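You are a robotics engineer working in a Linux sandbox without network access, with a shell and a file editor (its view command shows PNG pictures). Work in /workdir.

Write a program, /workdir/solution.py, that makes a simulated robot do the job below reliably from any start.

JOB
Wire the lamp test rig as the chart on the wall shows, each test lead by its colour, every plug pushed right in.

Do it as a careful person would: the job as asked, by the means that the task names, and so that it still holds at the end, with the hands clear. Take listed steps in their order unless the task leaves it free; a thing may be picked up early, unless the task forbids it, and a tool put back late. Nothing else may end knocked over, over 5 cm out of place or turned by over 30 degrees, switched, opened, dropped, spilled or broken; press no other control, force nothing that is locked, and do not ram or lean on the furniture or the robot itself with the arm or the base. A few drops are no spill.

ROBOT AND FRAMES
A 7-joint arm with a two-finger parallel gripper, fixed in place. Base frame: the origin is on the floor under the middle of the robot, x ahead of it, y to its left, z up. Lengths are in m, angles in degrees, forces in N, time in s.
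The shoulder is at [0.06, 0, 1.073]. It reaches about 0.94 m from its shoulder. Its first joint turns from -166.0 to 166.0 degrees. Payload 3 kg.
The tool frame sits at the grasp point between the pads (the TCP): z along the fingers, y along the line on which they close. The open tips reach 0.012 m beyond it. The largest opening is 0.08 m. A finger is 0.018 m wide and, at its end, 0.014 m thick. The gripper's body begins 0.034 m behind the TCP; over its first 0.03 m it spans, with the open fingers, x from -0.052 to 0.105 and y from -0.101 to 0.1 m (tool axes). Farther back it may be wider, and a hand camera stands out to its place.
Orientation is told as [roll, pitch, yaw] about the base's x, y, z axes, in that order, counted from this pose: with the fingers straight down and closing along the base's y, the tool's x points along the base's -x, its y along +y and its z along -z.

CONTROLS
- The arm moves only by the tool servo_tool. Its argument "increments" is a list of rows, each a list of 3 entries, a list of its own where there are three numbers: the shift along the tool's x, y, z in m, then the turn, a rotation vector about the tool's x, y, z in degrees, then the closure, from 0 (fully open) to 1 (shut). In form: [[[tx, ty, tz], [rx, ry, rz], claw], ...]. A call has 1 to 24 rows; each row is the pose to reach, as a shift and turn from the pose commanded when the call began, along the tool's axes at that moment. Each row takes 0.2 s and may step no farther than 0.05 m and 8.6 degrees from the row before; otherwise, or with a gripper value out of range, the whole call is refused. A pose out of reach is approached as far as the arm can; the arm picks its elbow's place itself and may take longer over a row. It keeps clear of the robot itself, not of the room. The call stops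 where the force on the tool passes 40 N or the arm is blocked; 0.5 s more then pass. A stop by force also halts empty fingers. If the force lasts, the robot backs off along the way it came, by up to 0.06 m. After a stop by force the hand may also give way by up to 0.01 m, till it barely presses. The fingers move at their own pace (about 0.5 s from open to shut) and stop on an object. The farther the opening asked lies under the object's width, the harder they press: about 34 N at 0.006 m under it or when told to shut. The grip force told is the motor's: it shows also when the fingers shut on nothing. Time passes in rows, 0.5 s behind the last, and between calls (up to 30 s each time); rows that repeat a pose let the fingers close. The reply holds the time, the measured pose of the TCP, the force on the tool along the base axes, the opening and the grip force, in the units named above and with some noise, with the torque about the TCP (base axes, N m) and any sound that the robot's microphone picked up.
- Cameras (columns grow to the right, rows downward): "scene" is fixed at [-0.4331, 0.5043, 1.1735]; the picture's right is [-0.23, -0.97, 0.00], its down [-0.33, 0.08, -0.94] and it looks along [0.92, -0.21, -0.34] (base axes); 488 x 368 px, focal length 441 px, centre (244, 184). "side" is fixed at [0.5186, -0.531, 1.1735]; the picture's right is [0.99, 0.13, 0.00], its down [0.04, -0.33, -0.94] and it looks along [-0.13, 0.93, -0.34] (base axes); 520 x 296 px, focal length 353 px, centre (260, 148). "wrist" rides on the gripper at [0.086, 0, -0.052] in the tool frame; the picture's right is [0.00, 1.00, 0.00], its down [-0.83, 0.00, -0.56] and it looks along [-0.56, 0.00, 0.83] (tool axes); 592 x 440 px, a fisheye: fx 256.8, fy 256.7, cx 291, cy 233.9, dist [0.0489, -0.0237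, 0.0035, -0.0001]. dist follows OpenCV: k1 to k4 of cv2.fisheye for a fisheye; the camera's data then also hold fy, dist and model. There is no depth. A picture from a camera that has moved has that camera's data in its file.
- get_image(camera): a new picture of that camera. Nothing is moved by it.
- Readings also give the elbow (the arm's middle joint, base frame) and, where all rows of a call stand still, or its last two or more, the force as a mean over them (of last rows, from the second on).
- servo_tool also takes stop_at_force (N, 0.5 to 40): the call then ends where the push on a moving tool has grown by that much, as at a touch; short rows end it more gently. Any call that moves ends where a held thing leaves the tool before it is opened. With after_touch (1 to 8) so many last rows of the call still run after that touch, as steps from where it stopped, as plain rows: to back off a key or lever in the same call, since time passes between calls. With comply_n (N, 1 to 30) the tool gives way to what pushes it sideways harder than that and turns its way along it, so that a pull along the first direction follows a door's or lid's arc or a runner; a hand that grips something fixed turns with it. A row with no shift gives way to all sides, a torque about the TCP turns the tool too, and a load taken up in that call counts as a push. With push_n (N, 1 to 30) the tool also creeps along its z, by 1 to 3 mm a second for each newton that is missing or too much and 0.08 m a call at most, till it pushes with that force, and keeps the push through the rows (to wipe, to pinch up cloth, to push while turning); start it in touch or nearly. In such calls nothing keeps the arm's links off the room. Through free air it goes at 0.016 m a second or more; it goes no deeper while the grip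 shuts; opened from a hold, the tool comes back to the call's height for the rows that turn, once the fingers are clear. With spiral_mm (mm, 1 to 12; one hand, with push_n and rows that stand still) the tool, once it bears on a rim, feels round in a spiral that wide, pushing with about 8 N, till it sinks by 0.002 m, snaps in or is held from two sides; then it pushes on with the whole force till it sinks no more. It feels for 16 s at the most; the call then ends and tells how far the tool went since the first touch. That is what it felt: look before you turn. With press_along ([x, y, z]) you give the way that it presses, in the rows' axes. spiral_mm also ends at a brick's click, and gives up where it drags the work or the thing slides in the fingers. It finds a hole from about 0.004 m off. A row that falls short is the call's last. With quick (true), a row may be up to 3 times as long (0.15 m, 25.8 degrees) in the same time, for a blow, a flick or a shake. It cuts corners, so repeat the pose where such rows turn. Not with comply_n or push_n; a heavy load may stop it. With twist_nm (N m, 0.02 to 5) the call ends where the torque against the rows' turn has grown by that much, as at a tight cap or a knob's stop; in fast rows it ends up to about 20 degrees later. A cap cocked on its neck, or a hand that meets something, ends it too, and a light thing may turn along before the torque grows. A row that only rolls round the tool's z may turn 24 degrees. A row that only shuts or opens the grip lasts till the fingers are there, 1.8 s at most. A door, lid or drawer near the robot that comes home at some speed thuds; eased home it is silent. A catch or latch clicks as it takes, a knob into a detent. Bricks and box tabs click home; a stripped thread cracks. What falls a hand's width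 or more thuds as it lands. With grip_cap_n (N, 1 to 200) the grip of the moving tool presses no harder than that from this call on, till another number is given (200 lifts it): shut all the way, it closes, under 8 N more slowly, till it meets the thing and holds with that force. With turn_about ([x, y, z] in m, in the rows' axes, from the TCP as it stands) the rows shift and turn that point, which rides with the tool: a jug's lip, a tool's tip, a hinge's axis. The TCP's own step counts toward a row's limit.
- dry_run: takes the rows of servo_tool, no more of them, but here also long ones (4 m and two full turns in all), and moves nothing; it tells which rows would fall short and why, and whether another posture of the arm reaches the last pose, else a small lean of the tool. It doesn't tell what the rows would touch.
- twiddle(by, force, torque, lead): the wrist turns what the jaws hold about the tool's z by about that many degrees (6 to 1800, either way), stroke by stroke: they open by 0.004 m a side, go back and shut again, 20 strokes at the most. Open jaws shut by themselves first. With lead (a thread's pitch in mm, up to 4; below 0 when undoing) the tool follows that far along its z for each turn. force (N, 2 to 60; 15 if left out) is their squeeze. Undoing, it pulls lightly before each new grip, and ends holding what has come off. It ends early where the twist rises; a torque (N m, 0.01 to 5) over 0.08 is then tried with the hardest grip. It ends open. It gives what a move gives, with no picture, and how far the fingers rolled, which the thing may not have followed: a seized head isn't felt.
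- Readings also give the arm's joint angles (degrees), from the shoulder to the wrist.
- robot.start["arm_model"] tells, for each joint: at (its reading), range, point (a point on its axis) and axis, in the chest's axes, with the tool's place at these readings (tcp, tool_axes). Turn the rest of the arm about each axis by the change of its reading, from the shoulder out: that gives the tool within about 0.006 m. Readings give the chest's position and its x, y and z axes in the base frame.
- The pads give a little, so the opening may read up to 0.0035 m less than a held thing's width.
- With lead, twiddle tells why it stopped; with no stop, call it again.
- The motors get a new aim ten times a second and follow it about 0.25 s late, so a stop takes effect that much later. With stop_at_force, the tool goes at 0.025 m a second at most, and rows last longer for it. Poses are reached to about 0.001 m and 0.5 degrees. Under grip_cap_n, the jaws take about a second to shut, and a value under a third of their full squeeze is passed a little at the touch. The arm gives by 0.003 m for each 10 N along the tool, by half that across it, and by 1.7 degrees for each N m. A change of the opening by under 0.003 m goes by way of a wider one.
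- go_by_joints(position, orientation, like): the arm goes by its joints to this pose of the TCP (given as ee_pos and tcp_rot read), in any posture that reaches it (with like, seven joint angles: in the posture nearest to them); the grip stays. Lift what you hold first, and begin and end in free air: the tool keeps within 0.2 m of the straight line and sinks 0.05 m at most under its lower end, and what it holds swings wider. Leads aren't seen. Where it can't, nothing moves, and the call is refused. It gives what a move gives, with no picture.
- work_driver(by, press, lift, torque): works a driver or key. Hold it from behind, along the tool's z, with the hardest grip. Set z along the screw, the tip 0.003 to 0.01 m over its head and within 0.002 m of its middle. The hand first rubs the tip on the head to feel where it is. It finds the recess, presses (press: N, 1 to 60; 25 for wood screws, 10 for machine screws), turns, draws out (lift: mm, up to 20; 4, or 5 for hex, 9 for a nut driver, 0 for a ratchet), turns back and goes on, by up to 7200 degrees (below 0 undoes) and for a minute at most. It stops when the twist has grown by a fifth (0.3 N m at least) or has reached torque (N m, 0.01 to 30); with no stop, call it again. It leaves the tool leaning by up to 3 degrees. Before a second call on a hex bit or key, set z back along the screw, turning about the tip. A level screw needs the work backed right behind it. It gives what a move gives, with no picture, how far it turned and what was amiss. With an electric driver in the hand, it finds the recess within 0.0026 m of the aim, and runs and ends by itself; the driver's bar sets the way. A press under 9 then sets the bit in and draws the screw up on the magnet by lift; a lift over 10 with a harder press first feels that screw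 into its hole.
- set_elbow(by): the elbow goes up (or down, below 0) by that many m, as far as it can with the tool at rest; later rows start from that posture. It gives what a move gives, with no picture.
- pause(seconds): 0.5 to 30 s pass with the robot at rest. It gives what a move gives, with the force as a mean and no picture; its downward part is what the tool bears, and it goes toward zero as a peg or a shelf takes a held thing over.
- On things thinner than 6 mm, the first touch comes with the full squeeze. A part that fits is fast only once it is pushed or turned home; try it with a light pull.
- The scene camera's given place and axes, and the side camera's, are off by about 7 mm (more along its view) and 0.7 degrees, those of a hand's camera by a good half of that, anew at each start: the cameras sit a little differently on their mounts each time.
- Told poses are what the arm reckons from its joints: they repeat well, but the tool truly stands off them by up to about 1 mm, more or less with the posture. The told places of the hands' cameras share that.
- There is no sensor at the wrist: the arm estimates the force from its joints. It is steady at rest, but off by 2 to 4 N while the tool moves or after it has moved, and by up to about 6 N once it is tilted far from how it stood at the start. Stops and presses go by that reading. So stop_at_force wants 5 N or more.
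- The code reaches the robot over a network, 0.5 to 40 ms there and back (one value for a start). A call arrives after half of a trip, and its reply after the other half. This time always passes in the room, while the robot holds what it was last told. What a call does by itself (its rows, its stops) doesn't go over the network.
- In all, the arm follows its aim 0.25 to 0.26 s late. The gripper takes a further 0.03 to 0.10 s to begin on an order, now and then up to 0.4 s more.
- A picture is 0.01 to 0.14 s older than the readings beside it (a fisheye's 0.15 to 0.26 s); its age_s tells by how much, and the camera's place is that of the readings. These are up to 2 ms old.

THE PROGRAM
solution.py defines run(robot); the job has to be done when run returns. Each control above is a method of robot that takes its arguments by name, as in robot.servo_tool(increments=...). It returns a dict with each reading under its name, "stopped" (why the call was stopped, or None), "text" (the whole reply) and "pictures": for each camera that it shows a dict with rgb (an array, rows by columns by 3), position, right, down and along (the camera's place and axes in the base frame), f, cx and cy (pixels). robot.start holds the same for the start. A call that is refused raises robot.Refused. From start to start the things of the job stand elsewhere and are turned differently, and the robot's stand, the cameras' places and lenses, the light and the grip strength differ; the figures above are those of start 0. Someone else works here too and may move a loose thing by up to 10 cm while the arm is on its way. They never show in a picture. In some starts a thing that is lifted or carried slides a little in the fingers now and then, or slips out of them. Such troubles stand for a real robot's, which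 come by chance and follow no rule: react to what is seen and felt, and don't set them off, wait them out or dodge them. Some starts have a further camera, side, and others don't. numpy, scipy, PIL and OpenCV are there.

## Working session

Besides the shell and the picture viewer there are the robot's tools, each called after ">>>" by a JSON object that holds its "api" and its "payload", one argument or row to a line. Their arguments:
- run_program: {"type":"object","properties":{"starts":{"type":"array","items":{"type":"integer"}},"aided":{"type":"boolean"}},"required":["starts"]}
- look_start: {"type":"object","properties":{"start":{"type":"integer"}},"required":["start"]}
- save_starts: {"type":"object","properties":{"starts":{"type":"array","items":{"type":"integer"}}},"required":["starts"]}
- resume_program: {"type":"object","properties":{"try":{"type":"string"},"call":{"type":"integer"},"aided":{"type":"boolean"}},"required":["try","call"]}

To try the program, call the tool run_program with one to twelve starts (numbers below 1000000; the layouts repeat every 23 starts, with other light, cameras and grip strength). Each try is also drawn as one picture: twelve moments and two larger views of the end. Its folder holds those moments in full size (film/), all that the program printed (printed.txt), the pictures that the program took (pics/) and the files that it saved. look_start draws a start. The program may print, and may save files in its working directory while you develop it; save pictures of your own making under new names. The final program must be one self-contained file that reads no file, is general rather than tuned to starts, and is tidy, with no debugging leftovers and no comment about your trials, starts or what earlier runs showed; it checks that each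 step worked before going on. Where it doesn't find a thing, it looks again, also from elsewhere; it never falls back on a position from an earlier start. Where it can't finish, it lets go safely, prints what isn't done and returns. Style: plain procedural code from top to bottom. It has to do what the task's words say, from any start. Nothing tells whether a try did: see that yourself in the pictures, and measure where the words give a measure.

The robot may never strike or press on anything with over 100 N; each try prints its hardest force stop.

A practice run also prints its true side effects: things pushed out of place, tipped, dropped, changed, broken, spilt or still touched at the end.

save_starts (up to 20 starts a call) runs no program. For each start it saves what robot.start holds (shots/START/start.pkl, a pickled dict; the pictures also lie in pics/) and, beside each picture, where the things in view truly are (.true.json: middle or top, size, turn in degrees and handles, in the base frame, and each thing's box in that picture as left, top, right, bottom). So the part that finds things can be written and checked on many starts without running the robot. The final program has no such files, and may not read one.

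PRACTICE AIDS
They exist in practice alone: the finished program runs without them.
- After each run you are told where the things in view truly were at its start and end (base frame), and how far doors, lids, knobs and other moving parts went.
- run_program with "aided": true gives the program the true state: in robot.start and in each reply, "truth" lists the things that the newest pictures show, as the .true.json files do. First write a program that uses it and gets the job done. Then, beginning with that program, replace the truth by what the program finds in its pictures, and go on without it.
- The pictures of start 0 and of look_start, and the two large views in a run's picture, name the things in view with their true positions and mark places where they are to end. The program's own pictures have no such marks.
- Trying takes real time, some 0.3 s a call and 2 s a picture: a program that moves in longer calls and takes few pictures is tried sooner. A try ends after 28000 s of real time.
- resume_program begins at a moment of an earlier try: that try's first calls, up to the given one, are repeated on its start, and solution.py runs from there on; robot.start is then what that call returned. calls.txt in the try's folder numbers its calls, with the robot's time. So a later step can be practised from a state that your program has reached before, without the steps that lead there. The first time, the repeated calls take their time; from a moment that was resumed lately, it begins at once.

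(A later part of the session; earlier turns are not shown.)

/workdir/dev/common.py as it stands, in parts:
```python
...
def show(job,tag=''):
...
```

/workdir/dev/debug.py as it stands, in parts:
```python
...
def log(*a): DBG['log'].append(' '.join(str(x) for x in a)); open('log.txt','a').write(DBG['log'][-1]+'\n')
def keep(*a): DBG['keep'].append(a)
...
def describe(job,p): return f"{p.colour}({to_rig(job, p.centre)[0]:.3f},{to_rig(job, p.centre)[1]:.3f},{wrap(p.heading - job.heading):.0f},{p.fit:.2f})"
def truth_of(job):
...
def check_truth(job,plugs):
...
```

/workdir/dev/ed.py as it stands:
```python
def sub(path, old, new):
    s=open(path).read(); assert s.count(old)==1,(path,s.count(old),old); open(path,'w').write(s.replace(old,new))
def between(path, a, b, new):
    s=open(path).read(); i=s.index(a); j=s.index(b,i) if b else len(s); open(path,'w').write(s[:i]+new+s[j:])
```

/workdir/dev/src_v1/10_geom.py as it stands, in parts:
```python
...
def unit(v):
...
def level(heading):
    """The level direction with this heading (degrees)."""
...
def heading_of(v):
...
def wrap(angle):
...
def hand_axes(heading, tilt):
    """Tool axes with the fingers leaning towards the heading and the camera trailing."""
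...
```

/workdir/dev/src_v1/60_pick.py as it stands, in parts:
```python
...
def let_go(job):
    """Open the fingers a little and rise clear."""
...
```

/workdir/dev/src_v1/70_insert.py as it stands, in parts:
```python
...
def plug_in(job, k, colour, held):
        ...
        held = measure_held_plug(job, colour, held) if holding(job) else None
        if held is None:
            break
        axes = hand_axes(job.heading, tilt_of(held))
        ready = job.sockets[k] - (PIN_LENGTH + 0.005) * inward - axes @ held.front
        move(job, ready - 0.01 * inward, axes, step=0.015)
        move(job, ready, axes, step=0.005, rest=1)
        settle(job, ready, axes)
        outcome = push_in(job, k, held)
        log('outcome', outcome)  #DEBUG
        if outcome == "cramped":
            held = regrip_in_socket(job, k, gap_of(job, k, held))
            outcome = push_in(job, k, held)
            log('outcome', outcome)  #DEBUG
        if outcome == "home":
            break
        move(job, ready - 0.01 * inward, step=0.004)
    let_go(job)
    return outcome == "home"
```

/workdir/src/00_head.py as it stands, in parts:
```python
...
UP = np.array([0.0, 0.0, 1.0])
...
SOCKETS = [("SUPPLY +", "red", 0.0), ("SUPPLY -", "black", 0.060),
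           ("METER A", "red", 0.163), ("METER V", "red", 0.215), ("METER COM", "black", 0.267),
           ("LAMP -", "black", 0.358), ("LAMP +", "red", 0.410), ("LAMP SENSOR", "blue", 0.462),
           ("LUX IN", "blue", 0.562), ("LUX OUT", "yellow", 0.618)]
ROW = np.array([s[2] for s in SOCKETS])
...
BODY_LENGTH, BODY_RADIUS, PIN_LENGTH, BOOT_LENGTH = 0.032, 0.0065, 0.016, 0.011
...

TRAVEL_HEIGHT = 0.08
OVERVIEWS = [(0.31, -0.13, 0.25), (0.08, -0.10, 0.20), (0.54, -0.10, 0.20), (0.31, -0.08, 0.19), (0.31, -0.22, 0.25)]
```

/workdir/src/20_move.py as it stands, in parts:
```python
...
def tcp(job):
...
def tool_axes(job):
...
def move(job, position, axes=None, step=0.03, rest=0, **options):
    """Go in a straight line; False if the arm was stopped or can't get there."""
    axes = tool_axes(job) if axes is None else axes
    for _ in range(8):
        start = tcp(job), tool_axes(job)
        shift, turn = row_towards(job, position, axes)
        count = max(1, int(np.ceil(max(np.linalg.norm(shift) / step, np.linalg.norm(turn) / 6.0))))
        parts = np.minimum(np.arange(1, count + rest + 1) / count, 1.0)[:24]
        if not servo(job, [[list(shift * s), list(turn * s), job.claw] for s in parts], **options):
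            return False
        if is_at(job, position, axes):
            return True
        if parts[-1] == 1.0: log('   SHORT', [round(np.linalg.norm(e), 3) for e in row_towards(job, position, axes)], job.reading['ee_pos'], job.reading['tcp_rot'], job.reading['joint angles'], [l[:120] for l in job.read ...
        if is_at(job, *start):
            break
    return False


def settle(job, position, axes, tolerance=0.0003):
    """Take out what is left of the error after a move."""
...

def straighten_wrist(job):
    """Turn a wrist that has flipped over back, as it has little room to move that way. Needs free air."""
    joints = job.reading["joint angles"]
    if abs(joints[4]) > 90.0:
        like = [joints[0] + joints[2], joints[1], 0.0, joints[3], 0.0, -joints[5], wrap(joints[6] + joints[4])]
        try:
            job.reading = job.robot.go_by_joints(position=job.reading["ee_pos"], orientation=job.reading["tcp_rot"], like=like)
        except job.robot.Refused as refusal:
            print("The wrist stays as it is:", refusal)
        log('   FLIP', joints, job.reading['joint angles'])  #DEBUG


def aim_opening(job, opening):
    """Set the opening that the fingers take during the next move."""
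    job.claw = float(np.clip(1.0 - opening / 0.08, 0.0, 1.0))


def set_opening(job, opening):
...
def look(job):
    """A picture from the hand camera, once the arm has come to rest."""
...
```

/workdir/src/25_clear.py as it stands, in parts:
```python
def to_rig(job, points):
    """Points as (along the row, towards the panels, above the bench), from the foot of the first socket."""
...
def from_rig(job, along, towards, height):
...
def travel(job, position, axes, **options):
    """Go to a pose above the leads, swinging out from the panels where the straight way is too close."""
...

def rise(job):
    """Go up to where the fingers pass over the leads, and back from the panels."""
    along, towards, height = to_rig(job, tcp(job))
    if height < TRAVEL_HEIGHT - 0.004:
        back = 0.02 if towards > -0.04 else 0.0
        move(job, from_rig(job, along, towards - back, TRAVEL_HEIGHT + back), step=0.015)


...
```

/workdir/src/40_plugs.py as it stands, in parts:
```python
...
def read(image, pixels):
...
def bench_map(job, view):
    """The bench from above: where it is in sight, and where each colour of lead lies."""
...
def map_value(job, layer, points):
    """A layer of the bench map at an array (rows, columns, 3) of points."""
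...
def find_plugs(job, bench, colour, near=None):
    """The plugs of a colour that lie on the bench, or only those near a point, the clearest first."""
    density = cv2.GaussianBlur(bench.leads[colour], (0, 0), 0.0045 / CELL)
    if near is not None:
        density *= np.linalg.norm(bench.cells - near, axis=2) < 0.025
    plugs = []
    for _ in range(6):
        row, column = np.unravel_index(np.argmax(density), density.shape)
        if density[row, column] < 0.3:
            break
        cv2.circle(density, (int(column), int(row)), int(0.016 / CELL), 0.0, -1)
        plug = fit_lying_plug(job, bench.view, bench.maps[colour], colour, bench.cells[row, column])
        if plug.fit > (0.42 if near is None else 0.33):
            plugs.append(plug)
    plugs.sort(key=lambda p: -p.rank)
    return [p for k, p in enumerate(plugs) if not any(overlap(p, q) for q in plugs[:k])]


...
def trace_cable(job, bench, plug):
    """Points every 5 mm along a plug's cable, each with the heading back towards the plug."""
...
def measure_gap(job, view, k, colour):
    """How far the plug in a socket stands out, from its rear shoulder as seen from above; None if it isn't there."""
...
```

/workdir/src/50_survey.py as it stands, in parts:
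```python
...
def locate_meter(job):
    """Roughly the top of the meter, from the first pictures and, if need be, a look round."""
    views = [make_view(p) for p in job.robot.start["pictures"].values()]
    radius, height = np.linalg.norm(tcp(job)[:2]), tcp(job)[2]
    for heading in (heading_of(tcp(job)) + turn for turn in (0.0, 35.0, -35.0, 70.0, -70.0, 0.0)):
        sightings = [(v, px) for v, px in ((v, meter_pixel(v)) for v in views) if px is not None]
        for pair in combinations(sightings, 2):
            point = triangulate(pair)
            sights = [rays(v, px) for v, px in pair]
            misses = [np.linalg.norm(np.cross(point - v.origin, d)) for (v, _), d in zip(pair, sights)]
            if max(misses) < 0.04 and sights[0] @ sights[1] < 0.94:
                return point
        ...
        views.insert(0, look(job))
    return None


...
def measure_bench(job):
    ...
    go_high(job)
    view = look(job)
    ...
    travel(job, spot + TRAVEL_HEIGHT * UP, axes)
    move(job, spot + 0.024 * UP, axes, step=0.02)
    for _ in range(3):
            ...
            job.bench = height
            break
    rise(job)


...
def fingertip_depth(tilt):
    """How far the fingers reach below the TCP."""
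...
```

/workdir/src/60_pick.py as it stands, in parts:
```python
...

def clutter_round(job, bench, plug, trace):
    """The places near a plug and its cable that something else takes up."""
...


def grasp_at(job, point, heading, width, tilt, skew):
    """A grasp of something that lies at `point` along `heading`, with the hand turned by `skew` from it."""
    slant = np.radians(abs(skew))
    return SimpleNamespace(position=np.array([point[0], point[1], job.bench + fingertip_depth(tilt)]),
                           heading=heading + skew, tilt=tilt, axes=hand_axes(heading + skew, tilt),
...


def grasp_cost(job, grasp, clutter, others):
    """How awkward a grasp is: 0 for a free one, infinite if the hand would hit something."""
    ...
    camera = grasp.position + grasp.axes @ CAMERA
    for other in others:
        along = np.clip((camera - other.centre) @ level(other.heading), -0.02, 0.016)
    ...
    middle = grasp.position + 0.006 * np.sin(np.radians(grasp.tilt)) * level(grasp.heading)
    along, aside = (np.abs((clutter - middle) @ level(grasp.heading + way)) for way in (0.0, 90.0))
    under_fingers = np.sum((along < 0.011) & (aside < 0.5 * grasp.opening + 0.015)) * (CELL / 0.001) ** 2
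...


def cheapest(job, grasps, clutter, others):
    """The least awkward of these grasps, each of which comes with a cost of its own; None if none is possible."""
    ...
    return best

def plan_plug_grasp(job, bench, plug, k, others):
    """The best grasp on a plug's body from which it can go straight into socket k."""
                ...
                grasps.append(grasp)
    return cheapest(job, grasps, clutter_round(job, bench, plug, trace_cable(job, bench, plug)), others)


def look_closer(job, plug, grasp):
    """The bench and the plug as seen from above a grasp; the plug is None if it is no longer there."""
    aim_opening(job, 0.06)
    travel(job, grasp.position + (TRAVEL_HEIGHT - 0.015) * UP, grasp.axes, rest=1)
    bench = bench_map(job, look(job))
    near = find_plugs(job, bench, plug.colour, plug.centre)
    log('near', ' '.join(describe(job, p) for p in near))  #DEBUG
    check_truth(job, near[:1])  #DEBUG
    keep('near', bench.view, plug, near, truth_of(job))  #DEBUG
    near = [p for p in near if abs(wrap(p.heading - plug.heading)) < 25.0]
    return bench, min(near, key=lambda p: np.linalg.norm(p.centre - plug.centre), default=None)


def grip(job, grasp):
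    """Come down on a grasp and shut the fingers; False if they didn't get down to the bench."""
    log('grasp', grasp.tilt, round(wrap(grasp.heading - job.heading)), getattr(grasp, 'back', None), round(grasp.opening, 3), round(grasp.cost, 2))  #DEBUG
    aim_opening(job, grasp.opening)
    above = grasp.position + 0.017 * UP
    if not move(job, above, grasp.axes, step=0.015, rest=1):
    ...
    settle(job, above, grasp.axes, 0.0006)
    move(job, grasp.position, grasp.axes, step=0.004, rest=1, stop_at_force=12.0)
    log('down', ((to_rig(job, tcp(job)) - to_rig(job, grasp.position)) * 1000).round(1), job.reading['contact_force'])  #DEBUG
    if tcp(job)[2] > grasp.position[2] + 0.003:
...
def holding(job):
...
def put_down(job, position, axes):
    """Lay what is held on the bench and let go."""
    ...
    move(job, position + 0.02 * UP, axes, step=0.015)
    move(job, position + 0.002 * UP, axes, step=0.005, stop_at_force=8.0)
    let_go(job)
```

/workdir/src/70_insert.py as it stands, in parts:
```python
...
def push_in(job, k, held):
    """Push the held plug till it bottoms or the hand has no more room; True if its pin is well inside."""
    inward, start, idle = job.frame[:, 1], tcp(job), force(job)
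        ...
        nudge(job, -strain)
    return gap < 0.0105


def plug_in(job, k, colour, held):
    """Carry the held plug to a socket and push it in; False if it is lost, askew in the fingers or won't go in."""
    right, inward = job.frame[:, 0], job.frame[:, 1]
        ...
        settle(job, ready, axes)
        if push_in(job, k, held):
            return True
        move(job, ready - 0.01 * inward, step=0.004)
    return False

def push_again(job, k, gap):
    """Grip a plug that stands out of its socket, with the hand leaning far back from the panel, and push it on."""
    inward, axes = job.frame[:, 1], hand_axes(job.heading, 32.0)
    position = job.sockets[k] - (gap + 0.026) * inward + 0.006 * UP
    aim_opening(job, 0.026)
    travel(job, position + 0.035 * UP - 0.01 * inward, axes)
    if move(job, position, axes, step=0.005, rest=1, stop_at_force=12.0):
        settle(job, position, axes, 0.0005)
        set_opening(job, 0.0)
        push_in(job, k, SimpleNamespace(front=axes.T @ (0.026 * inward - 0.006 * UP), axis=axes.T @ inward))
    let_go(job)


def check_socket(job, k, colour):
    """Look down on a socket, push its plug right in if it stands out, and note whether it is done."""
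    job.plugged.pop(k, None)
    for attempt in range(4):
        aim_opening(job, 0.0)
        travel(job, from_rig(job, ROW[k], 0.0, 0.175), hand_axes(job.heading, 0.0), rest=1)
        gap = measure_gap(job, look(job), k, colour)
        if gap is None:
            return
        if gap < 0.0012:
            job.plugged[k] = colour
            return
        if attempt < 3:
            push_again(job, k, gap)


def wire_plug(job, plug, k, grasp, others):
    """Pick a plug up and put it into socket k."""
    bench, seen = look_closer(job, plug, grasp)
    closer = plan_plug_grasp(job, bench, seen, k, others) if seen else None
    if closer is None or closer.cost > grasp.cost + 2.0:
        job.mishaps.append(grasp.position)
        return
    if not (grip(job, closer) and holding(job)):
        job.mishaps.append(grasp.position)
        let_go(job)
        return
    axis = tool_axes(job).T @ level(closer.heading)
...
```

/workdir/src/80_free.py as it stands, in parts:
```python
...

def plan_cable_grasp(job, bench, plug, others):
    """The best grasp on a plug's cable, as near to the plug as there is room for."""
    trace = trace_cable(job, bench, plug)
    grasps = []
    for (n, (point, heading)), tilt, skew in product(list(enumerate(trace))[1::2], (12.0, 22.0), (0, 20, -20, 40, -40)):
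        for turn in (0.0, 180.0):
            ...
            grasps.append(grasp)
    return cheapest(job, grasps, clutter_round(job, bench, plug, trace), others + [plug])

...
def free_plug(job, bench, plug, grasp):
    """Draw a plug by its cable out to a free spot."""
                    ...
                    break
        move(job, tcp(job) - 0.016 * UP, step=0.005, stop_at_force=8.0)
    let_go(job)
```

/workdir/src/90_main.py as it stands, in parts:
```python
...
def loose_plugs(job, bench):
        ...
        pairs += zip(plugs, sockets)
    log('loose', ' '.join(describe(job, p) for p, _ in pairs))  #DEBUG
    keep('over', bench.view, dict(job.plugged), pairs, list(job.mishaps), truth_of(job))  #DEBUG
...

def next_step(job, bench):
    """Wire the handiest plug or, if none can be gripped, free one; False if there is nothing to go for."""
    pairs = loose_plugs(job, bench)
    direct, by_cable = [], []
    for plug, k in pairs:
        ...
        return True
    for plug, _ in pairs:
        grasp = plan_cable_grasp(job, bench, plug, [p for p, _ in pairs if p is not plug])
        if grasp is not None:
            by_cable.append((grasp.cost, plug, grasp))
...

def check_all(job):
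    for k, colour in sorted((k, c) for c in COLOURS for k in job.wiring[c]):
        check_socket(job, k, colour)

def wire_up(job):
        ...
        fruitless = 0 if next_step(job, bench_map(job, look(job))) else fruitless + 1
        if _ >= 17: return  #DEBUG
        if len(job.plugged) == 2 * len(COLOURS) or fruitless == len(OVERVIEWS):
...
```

View /workdir/view/t.png

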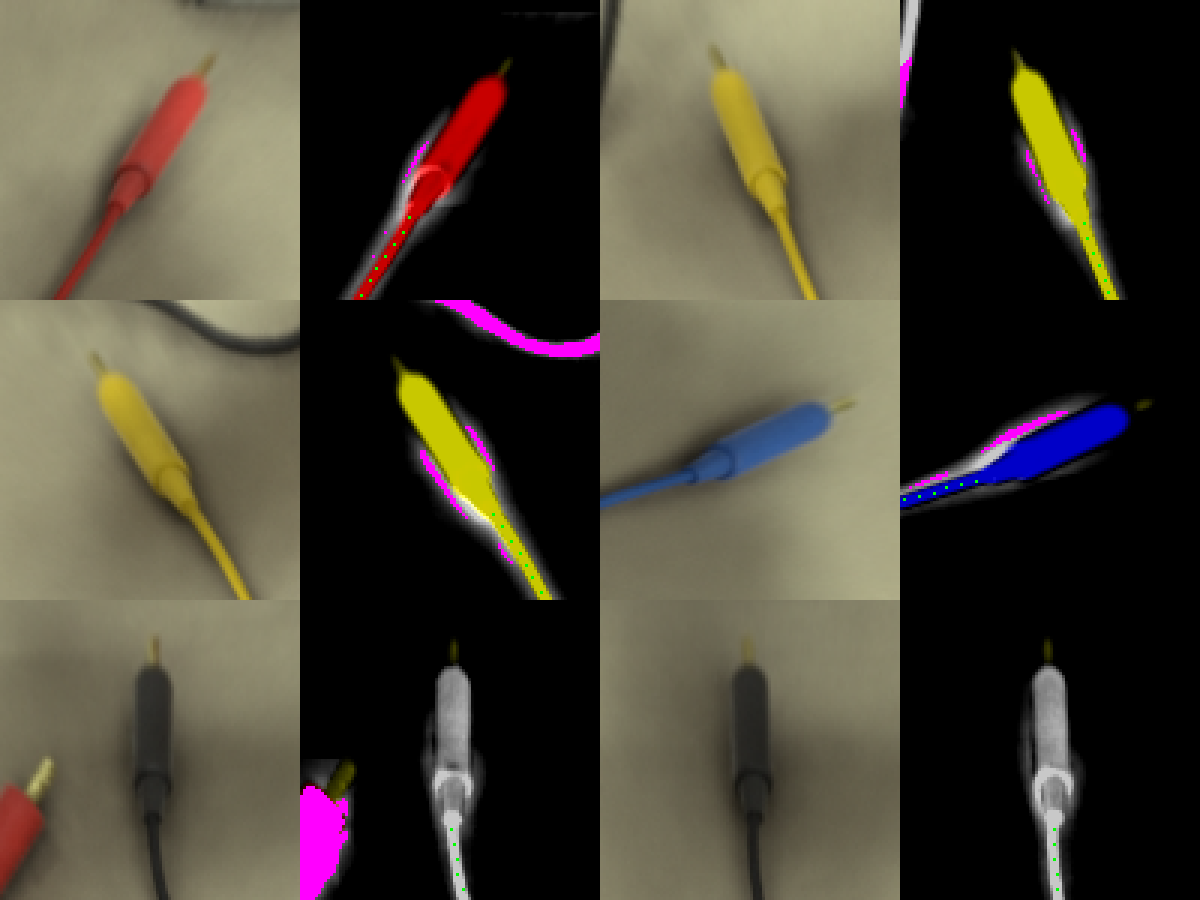

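```bash
cd /workdir && python3 - <<'E'
exec(open('dev/ed.py').read())
between('src/20_move.py','def straighten_wrist','def aim_opening','''def straighten_arm(job):
    """Put the elbow back up and a flipped wrist back over, so that the joints have room again. Needs free air."""
    before = job.reading["joint angles"]  #DEBUG
    if abs(job.reading["joint angles"][2]) > 15.0:
        job.reading = job.robot.set_elbow(by=0.4)
    joints, azimuth = job.reading["joint angles"], heading_of(tcp(job))
    if abs(joints[4]) > 90.0 or abs(joints[2]) > 60.0:
        like = [azimuth, 0.0, 0.0, joints[3], 0.0, 50.0, azimuth - job.heading]
        try:
            job.reading = job.robot.go_by_joints(position=job.reading["ee_pos"], orientation=job.reading["tcp_rot"], like=like)
        except job.robot.Refused as refusal:
            print("The arm keeps its posture:", refusal)
    log('   POSTURE', *(np.round(j).astype(int) for j in (before, joints, job.reading['joint angles'])), job.reading['time_s'])  #DEBUG


''')
sub('src/50_survey.py','straighten_wrist','straighten_arm')
sub('src/40_plugs.py','''        if plug.fit > (0.42 if near is None else 0.33):''','''        if plug.fit > (0.42 if near is None else 0.28) and map_value(job, bench.seen, plug.centre[None, None]) > 0.5:''')
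between('src/60_pick.py','def clutter_round','def grasp_at','''def note_surroundings(job, bench, plug, plugs):
    """Add to a plug the run of its cable, the other plugs, and the places nearby that something else takes up."""
    plug.trace, plug.others = trace_cable(job, bench, plug), [p for p in plugs if p is not plug]
    taken = np.max(list(bench.leads.values()), axis=0) > 0.45
    points = bench.cells[taken]
    cable = np.array([point for point, _ in plug.trace])
    from_cable = np.linalg.norm(points[:, None, :2] - cable[:, :2], axis=2).min(axis=1)
    along, aside = (np.abs((points - plug.centre) @ level(plug.heading + way)) for way in (0.0, 90.0))
    margin = 0.003 * (np.maximum(bench.leads[plug.colour], bench.leads["black"])[taken] > 0.3)
    own = ((along < 0.035) & (aside < 0.008 + margin)) | (from_cable < 0.004 + margin)
    plug.clutter = points[~own & (from_cable < 0.08)]


''')
s=open('src/60_pick.py').read()
s=s.replace('def grasp_cost(job, grasp, clutter, others)','def grasp_cost(job, plug, grasp)').replace('for other in others:','for other in plug.others + [plug]:')
s=s.replace('(clutter - middle)','(plug.clutter - middle)').replace('def cheapest(job, grasps, clutter, others)','def cheapest(job, plug, grasps)').replace('grasp_cost(job, grasp, clutter, others)','grasp_cost(job, plug, grasp)')
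s=s.replace('def plan_plug_grasp(job, bench, plug, k, others)','def plan_plug_grasp(job, plug, k)').replace('cheapest(job, grasps, clutter_round(job, bench, plug, trace_cable(job, bench, plug)), others)','cheapest(job, plug, grasps)')
open('src/60_pick.py','w').write(s)
between('src/60_pick.py','def look_closer','def grip(','''def look_closer(job, plug, grasp):
    """Measure a plug anew from just above it; False if it is no longer where it was."""
    aim_opening(job, 0.06)
    if not travel(job, grasp.position + HOVER_HEIGHT * UP, grasp.axes, rest=1):
        return False
    bench = bench_map(job, look(job))
    near = find_plugs(job, bench, plug.colour, plug.centre)
    log('near', ' '.join(describe(job, p) for p in near))  #DEBUG
    check_truth(job, near[:1])  #DEBUG
    keep('near', bench.view, SimpleNamespace(**vars(plug)), near, truth_of(job))  #DEBUG
    for seen in near:
        if abs(wrap(seen.heading - plug.heading)) < 20.0 and np.linalg.norm(seen.centre - plug.centre) < 0.012:
            plug.centre, plug.heading = seen.centre, seen.heading
            return True
    return False


''')
sub('src/60_pick.py','(TRAVEL_HEIGHT - 0.015) * UP','HOVER_HEIGHT * UP')
sub('src/80_free.py','(TRAVEL_HEIGHT - 0.015) * UP','HOVER_HEIGHT * UP')
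sub('src/00_head.py','TRAVEL_HEIGHT = 0.08','TRAVEL_HEIGHT, HOVER_HEIGHT = 0.08, 0.065')
sub('src/80_free.py','def plan_cable_grasp(job, bench, plug, others)','def plan_cable_grasp(job, plug)')
sub('src/80_free.py','    trace = trace_cable(job, bench, plug)\n','')
sub('src/80_free.py','list(enumerate(trace))','list(enumerate(plug.trace))')
sub('src/80_free.py','cheapest(job, grasps, clutter_round(job, bench, plug, trace), others + [plug])','cheapest(job, plug, grasps)')
sub('src/70_insert.py','''    """Push the held plug till it bottoms or the hand has no more room; True if its pin is well inside."""''','''    """Push the held plug till it is "home", "partly" in with no more room for the hand, or "blocked" outside."""''')
sub('src/70_insert.py','    return gap < 0.0105\n','    return "blocked" if gap > 0.0105 else "home" if resisted else "partly"\n')
sub('src/70_insert.py','''"""Carry the held plug to a socket and push it in; False if it is lost, askew in the fingers or won't go in."""''','''"""Carry the held plug to a socket and push it in; None if it is lost, askew in the fingers or won't go in."""''')
s=open('src/70_insert.py').read()
a=s.index('def plug_in'); b=s.index('def push_again')
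s=s[:a]+s[a:b].replace('return False','return None').replace('''        if push_in(job, k, held):
            return True
''','''        outcome = push_in(job, k, held)
        if outcome != "blocked":
            return outcome
''')+'''def push_again(job, k, gap):
    """Grip a plug that stands out of its socket, with the hand leaning far back from the panel, and push it on."""
    inward, axes = job.frame[:, 1], hand_axes(job.heading, 31.0)
    position = job.sockets[k] - (gap + 0.026) * inward + 0.006 * UP
    outcome = "blocked"
    aim_opening(job, 0.026)
    if travel(job, position + 0.035 * UP - 0.01 * inward, axes) and move(job, position, axes, step=0.005, stop_at_force=12.0):
        settle(job, position, axes, 0.0005)
        set_opening(job, 0.0)
        outcome = push_in(job, k, SimpleNamespace(front=axes.T @ (0.026 * inward - 0.006 * UP), axis=axes.T @ inward))
    log('again', outcome)  #DEBUG
    let_go(job)
    return outcome


def check_socket(job, k, colour, outcome):
    """Look down on a socket, push its plug on unless it was felt and is seen to be home, and note if it is done."""
    job.plugged.pop(k, None)
    for pushes_left in (3, 2, 1, 0):
        aim_opening(job, 0.0)
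        travel(job, from_rig(job, ROW[k], -0.01, 0.175), hand_axes(job.heading, 0.0), rest=1)
        gap = measure_gap(job, look(job), k, colour)
        if gap is None:
            return
        if gap < 0.002 and (outcome == "home" or not pushes_left):
            job.plugged[k] = colour
            return
        if pushes_left:
            outcome = push_again(job, k, gap)


def wire_plug(job, plug, k, grasp):
    """Pick a plug up and put it into socket k."""
    closer = plan_plug_grasp(job, plug, k) if look_closer(job, plug, grasp) else None
    if closer is None or not (grip(job, closer) and holding(job)):
        job.mishaps.append(grasp.position)
        let_go(job)
        return
    axis = tool_axes(job).T @ level(closer.heading)
    front = tool_axes(job).T @ ((job.bench + BODY_RADIUS - tcp(job)[2]) * UP) + closer.back * axis
    outcome = plug_in(job, k, plug.colour, SimpleNamespace(front=front * (1, 0, 1), axis=unit(axis * (1, 0, 1))))
    log('outcome', outcome or ('down' if holding(job) else 'lost'))  #DEBUG
    if outcome is None and holding(job):
        job.mishaps.append(grasp.position)
        put_down(job, closer.position, closer.axes)
    else:
        let_go(job)
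        check_socket(job, k, plug.colour, outcome)


'''
open('src/70_insert.py','w').write(s)
sub('src/90_main.py','check_socket(job, k, colour)','check_socket(job, k, colour, "home" if k in job.plugged else None)')
sub('src/90_main.py','''    log('loose',''','''    for plug, _ in pairs:
        note_surroundings(job, bench, plug, [p for p, _ in pairs])
    log('loose',''')
between('src/90_main.py','    direct, by_cable = [], []','def check_all','''    direct = [(grasp, plug, k) for plug, k in pairs if (grasp := plan_plug_grasp(job, plug, k)) and grasp.cost < 2.5]
    if direct:
        grasp, plug, k = min(direct, key=lambda option: option[0].cost + detour(job, *option[1:]))
        log('== next', plug.colour, SOCKETS[k][0], round(grasp.cost, 2), job.reading['time_s'])  #DEBUG
        wire_plug(job, plug, k, grasp)
        return True
    by_cable = [(grasp, plug) for plug, _ in pairs if (grasp := plan_cable_grasp(job, plug))]
    if by_cable:
        grasp, plug = min(by_cable, key=lambda option: option[0].cost)
        log('== free', plug.colour, round(grasp.cost, 2), job.reading['time_s'])  #DEBUG
        free_plug(job, bench, plug, grasp)
    return bool(by_cable)


''')
sub('src/90_main.py','def next_step','''def detour(job, plug, k):
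    """Low for plugs that lie near the panels, where hanging cables would soon cover them, and near their sockets."""
    along, towards, _ = to_rig(job, plug.centre)
    return 3.0 * abs(along - ROW[k]) - 5.0 * towards


def next_step''')
E
python3 --version; ./build.sh; cat > dev/show.sh <<'E'
#!/bin/bash
# show.sh rundir pattern
grep -vE '^   push|^down' $1/log.txt | sed 's/np.float64//g' | cut -c1-260 | awk '/joints/{j=$0; next} {if ($1=="near"||$1=="held"||$1=="gap") print $0, j; else print}' | sed 's/  */ /g' | grep -E "${2:-.}"
E
chmod +x dev/show.sh
```

```text
Python 3.13.15
```

>>> {"api": "run_program", "payload": {
  "starts": [0,16],
  "aided": true
}}

```text
start 0: the program ran to its end; ended at 462 s after 370 calls; force stops 1, the hardest at 40 N; side effects: none; picture: runs/013_start0/film.png
truly, at the start (base frame, m): red test lead middle [0.136, 0.529, 0.742]; red test plug middle [0.234, 0.603, 0.746], turned -77.0 degrees; red test plug middle [0.256, 0.505, 0.746], turned -77.0 degrees; black test lead middle [0.308, 0.335, 0.743]; black test plug middle [0.314, 0.498, 0.746], turned -45.0 degrees; black test plug middle [0.433, 0.377, 0.746], turned -45.0 degrees; yellow test lead middle [0.356, 0.168, 0.742]; yellow test plug middle [0.354, 0.29, 0.747], turned -23.0 degrees; yellow test plug middle [0.446, 0.251, 0.746], turned -23.0 degrees; blue test lead middle [0.457, 0.042, 0.741]; blue test plug middle [0.541, 0.13, 0.746], turned -68.0 degrees; blue test plug middle [0.579, 0.038, 0.746], turned -68.0 degrees
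truly, at the end (base frame, m): red test lead middle [0.28, 0.46, 0.763]; red test plug middle [0.295, 0.592, 0.788], turned -45.0 degrees; red test plug middle [0.41, 0.477, 0.788], turned -45.0 degrees; black test lead middle [0.38, 0.37, 0.763]; black test plug middle [0.337, 0.549, 0.788], turned -45.0 degrees; black test plug middle [0.548, 0.339, 0.788], turned -45.0 degrees; yellow test lead middle [0.46, 0.276, 0.764]; yellow test plug middle [0.484, 0.403, 0.788], turned -45.0 degrees; yellow test plug middle [0.585, 0.302, 0.788], turned -45.0 degrees; blue test lead middle [0.579, 0.154, 0.764]; blue test plug middle [0.621, 0.265, 0.788], turned -45.0 degrees; blue test plug middle [0.692, 0.194, 0.788], turned -44.0 degrees
plugged 8 picks 8 frees 1 helds 8 gaps 18 short 2 outcomes phhhhhhp

start 16: the program ran to its end; ended at 433 s after 358 calls; force stops 1, the hardest at 40 N; side effects: none; picture: runs/013_start16/film.png
truly, at the start (base frame, m): red test lead middle [0.37, 0.269, 0.741]; red test plug middle [0.412, 0.383, 0.746], turned -44.0 degrees; red test plug middle [0.483, 0.314, 0.746], turned -44.0 degrees; black test lead middle [0.401, 0.366, 0.743]; black test plug middle [0.434, 0.506, 0.746], turned -44.0 degrees; black test plug middle [0.556, 0.388, 0.746], turned -44.0 degrees; yellow test lead middle [0.565, 0.141, 0.742]; yellow test plug middle [0.626, 0.247, 0.746], turned -54.0 degrees; yellow test plug middle [0.685, 0.166, 0.746], turned -54.0 degrees; blue test lead middle [0.745, 0.027, 0.742]; blue test plug middle [0.757, 0.149, 0.746], turned -30.0 degrees; blue test plug middle [0.843, 0.099, 0.746], turned -30.0 degrees
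truly, at the end (base frame, m): red test lead middle [0.457, 0.425, 0.764]; red test plug middle [0.472, 0.556, 0.788], turned -46.0 degrees; red test plug middle [0.587, 0.441, 0.788], turned -45.0 degrees; black test lead middle [0.545, 0.342, 0.765]; black test plug middle [0.514, 0.514, 0.788], turned -45.0 degrees; black test plug middle [0.725, 0.303, 0.788], turned -44.0 degrees; yellow test lead middle [0.637, 0.241, 0.764]; yellow test plug middle [0.66, 0.368, 0.788], turned -45.0 degrees; yellow test plug middle [0.762, 0.267, 0.788], turned -45.0 degrees; blue test lead middle [0.758, 0.117, 0.764]; blue test plug middle [0.798, 0.23, 0.788], turned -45.0 degrees; blue test plug middle [0.869, 0.159, 0.788], turned -45.0 degrees
plugged 8 picks 8 frees 0 helds 8 gaps 18 short 4 outcomes hphhhhhp
```

```bash
cd /workdir; cp -r src dev/src_v2; for r in runs/013_start0 runs/013_start16; do dev/show.sh $r 'SHORT|POSTURE|==|STOP|again|^free'; done; dev/show.sh runs/013_start16 | grep -B6 -A4 'STOP.*40\|STOP.*pass'
```

```text
 SHORT [(0.034), (21.901)] [0.4041, 0.2771, 1.0016] [-0.1, -21.9, 44.4] [136.2, -8.8, -92.3, 125.9, 164.8, -32.5, -171.0] ['out of reach, approached as far as the arm can: row 6 (row 6: joint 5, 6 at its end (1 is at the shoulder); short by 0.0']
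 SHORT [(0.034), (21.902)] [0.4042, 0.2766, 1.0013] [-0.1, -21.9, 44.3] [136.1, -8.9, -92.3, 125.9, 164.7, -32.5, -170.9] ['out of reach, approached as far as the arm can: row 1 (row 1: joint 5, 6 at its end (1 is at the shoulder); short by 0.0']
 POSTURE [ 136 -9 -92 126 165 -32 -171] [ 136 -9 -92 126 165 -32 -171] [ 14 -22 29 158 30 22 -28] 14.1
 POSTURE [ 2 -8 36 140 6 47 -12] [ 2 -8 36 140 7 47 -12] [ 2 -8 36 140 7 47 -12] 16.2
 POSTURE [ 98 -14 -59 140 -16 49 5] [ 83 -10 -45 140 -10 48 0] [ 83 -10 -45 140 -10 48 0] 51.8
 STOP stopped in row 6: the force on the tool changed by as much as was aske [ 0.31 -0.196 0.014]
 POSTURE [ 86 -12 -48 140 -12 48 1] [ 86 -12 -48 140 -11 48 1] [ 86 -12 -48 140 -11 48 1] 63.1
== next black SUPPLY - 0.0 64.5
again home
 POSTURE [ 92 -13 -53 140 -14 48 3] [ 47 -8 -9 140 -2 47 -6] [ 47 -8 -9 140 -2 47 -6] 123.3
== next black LAMP - 0.0 124.7
 POSTURE [ 22 -8 16 141 3 47 -10] [ 22 -8 16 141 3 47 -10] [ 22 -8 16 141 3 47 -10] 161.1
== next red METER A 0.0 162.5
 POSTURE [ 7 -9 31 140 6 47 -12] [ 7 -9 31 140 6 47 -12] [ 7 -9 31 140 6 47 -12] 203.0
== next yellow LAMP + 0.0 204.5
 POSTURE [ 59 -8 -22 141 -4 47 -4] [ 59 -8 -22 140 -4 47 -4] [ 59 -8 -22 140 -4 47 -4] 241.4
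== next blue LAMP SENSOR 0.0 242.9
 POSTURE [ 49 -8 -12 140 -2 47 -5] [ 49 -8 -12 140 -2 47 -5] [ 49 -8 -12 140 -2 47 -5] 282.9
== next yellow METER COM 0.0 284.3
 STOP stopped in row 6: the force on the tool passed its limit at 40 N (the [ 0.249 -0.18 0.015]
 POSTURE [ 92 -13 -54 140 -14 48 4] [ 92 -12 -54 140 -14 49 3] [ 92 -12 -54 140 -14 49 3] 324.4
== next blue LUX IN 0.0 325.8
 POSTURE [ -4 -10 42 141 9 48 -14] [ -4 -10 42 140 9 48 -14] [ -4 -10 42 140 9 48 -14] 364.4
== free red 0.6 365.8
free [-0.005 -0.09 0.014] [ 0.018 -0.131 0.005] 0.052 False
 POSTURE [ 9 -8 29 140 6 48 -12] [ 9 -8 29 140 6 47 -11] [ 9 -8 29 140 6 47 -11] 385.9
== next red SUPPLY + 0.0 387.3
again home
 POSTURE [ 30 -8 8 140 1 47 -8] [ 30 -8 8 140 1 47 -8] [ 30 -8 8 140 1 47 -8] 461.9
 POSTURE [ 152 -26 -122 111 -26 58 -3] [ 156 -24 -126 111 -23 56 -5] [ 24 15 0 112 0 53 -20] 12.8
 POSTURE [ 47 15 -23 113 7 54 -25] [ 47 15 -23 113 7 53 -25] [ 47 15 -23 113 7 53 -25] 47.0
 STOP stopped in row 6: the force on the tool passed its limit at 40 N (the [ 0.308 -0.077 0.013]
 POSTURE [ 46 15 -23 113 7 53 -25] [ 46 15 -23 113 7 54 -25] [ 46 15 -23 113 7 54 -25] 57.0
== next blue LUX IN 0.0 58.4
 SHORT [(0.013), (3.706)] [0.8629, 0.1552, 0.9037] [-0.2, -3.7, 45.0] [16.3, 72.4, -19.8, 29.1, 21.3, 77.1, -38.7] ['out of reach, approached as far as the arm can: row 4 (row 4: the arm is stretched; short by 0.014 m and 4.0 degrees)']
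 SHORT [(0.013), (3.7)] [0.8616, 0.1556, 0.9041] [0.0, -3.7, 45.0] [16.6, 71.6, -19.8, 30.4, 21.5, 76.8, -39.0] ['out of reach, approached as far as the arm can: row 1 (row 1: the arm is stretched; short by 0.013 m and 3.0 degrees)']
 POSTURE [ 50 15 -27 113 8 54 -26] [ 50 15 -27 113 8 54 -26] [ 50 15 -27 113 8 54 -26] 101.1
== next black SUPPLY - 0.0 102.5
again home
 POSTURE [ 58 16 -35 113 12 54 -28] [ 58 16 -35 113 12 54 -28] [ 58 16 -35 113 12 54 -28] 157.6
== next blue LAMP SENSOR 0.0 159.0
 POSTURE [ 63 18 -41 113 14 54 -30] [ 42 14 -18 113 5 53 -24] [ 42 14 -18 113 5 53 -24] 199.3
== next yellow LAMP + 0.0 200.7
 POSTURE [ 40 14 -16 113 5 53 -24] [ 40 14 -16 113 5 53 -24] [ 40 14 -16 113 5 53 -24] 240.5
== next yellow METER COM 0.0 241.9
 POSTURE [ 54 16 -31 113 10 54 -27] [ 54 16 -31 113 10 54 -27] [ 54 16 -31 113 10 54 -27] 279.4
== next black LAMP - 0.16 280.9
 POSTURE [ 54 16 -31 113 10 54 -28] [ 54 16 -31 113 10 54 -28] [ 54 16 -31 113 10 54 -28] 315.6
== next red METER A 0.0 317.0
 POSTURE [ 67 19 -45 113 16 55 -32] [ 53 15 -30 113 10 54 -27] [ 53 15 -30 113 10 54 -27] 353.7
== next red SUPPLY + 0.0 355.1
again home
 SHORT [(0.033), (0.331)] [0.8448, 0.1825, 0.9157] [-0.2, -0.1, 45.3] [21.7, 75.1, -36.1, 24.6, 34.7, 84.6, -37.8] ['out of reach, approached as far as the arm can: row 3 (row 3: the arm is stretched; short by 0.006 m and 0.0 degrees)']
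 SHORT [(0.03), (0.283)] [0.8452, 0.1796, 0.916] [-0.1, -0.1, 45.3] [22.2, 73.8, -35.3, 27.1, 33.9, 83.6, -38.4] ['out of reach, approached as far as the arm can: row 1 (row 1: the arm is stretched; short by 0.015 m and 0.0 degrees)']
 POSTURE [ 69 20 -48 112 18 56 -32] [ 59 17 -36 112 12 55 -28] [ 59 17 -36 112 12 55 -28] 432.7
 POSTURE [ 152 -26 -122 111 -26 58 -3] [ 156 -24 -126 111 -23 56 -5] [ 24 15 0 112 0 53 -20] 12.8
calib 53 [0.4768 0.5632 0.7883] 45.06 [ 0. 0.7 -6.8 -4.6 -0.4 3. ] 0.13
 POSTURE [ 47 15 -23 113 7 54 -25] [ 47 15 -23 113 7 53 -25] [ 47 15 -23 113 7 53 -25] 47.0
 STOP stopped in row 6: the force on the tool passed its limit at 40 N (the [ 0.308 -0.077 0.013]
bench 0.7403 0.7404
 POSTURE [ 46 15 -23 113 7 53 -25] [ 46 15 -23 113 7 54 -25] [ 46 15 -23 113 7 54 -25] 57.0
loose red(0.081,-0.181,2,0.76) red(0.180,-0.179,2,0.79) black(0.010,-0.078,6,0.95) black(0.180,-0.076,0,0.95) yellow(0.327,-0.125,-9,0.87) yellow(0.425,-0.141,-9,0.86) blue(0.492,-0.103,14,0.81) blue(0.589,-0.077,12,0.78)
== next blue LUX IN 0.0 58.4
```

```bash
cd /workdir && python3 - <<'E'
exec(open('dev/ed.py').read())
sub('src/25_clear.py','def rise(job):','''def descend(job, position, axes, slow=0.003):
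    """Go straight down, the last part very slowly; False if something was touched on the way."""
    return (move(job, position + slow * UP, axes, step=0.004, stop_at_force=10.0)
            and move(job, position, axes, step=0.0008, rest=1, stop_at_force=8.0))


def rise(job):''')
between('src/50_survey.py','    move(job, spot + 0.024 * UP','    rise(job)','''    move(job, spot + 0.03 * UP, axes, step=0.02)
    touched = not descend(job, spot + (fingertip_depth(10.0) - 0.004) * UP, axes, slow=0.007)
    height = tcp(job)[2] - fingertip_depth(10.0)
    log('bench', touched, round(job.bench, 4), round(height, 4))  #DEBUG
    if touched and abs(height - job.bench) < 0.0015:
        job.bench = height
''')
sub('src/60_pick.py','    move(job, grasp.position, grasp.axes, step=0.004, rest=1, stop_at_force=12.0)\n','    descend(job, grasp.position, grasp.axes)\n')
sub('src/60_pick.py','job.bench + fingertip_depth(tilt)])','job.bench + fingertip_depth(tilt) + 0.0003])')
sub('src/60_pick.py','''    move(job, position + 0.002 * UP, axes, step=0.005, stop_at_force=8.0)
''','''    descend(job, position + 0.002 * UP, axes, slow=0.008)
''')
sub('src/80_free.py','        move(job, tcp(job) - 0.016 * UP, step=0.005, stop_at_force=8.0)\n','        descend(job, np.append(tcp(job)[:2], grasp.position[2] + 0.004), tool_axes(job))\n')
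sub('src/90_main.py','if _ >= 17: return','if _ >= 19: return')
E
./build.sh
```

```text
(no output)
```

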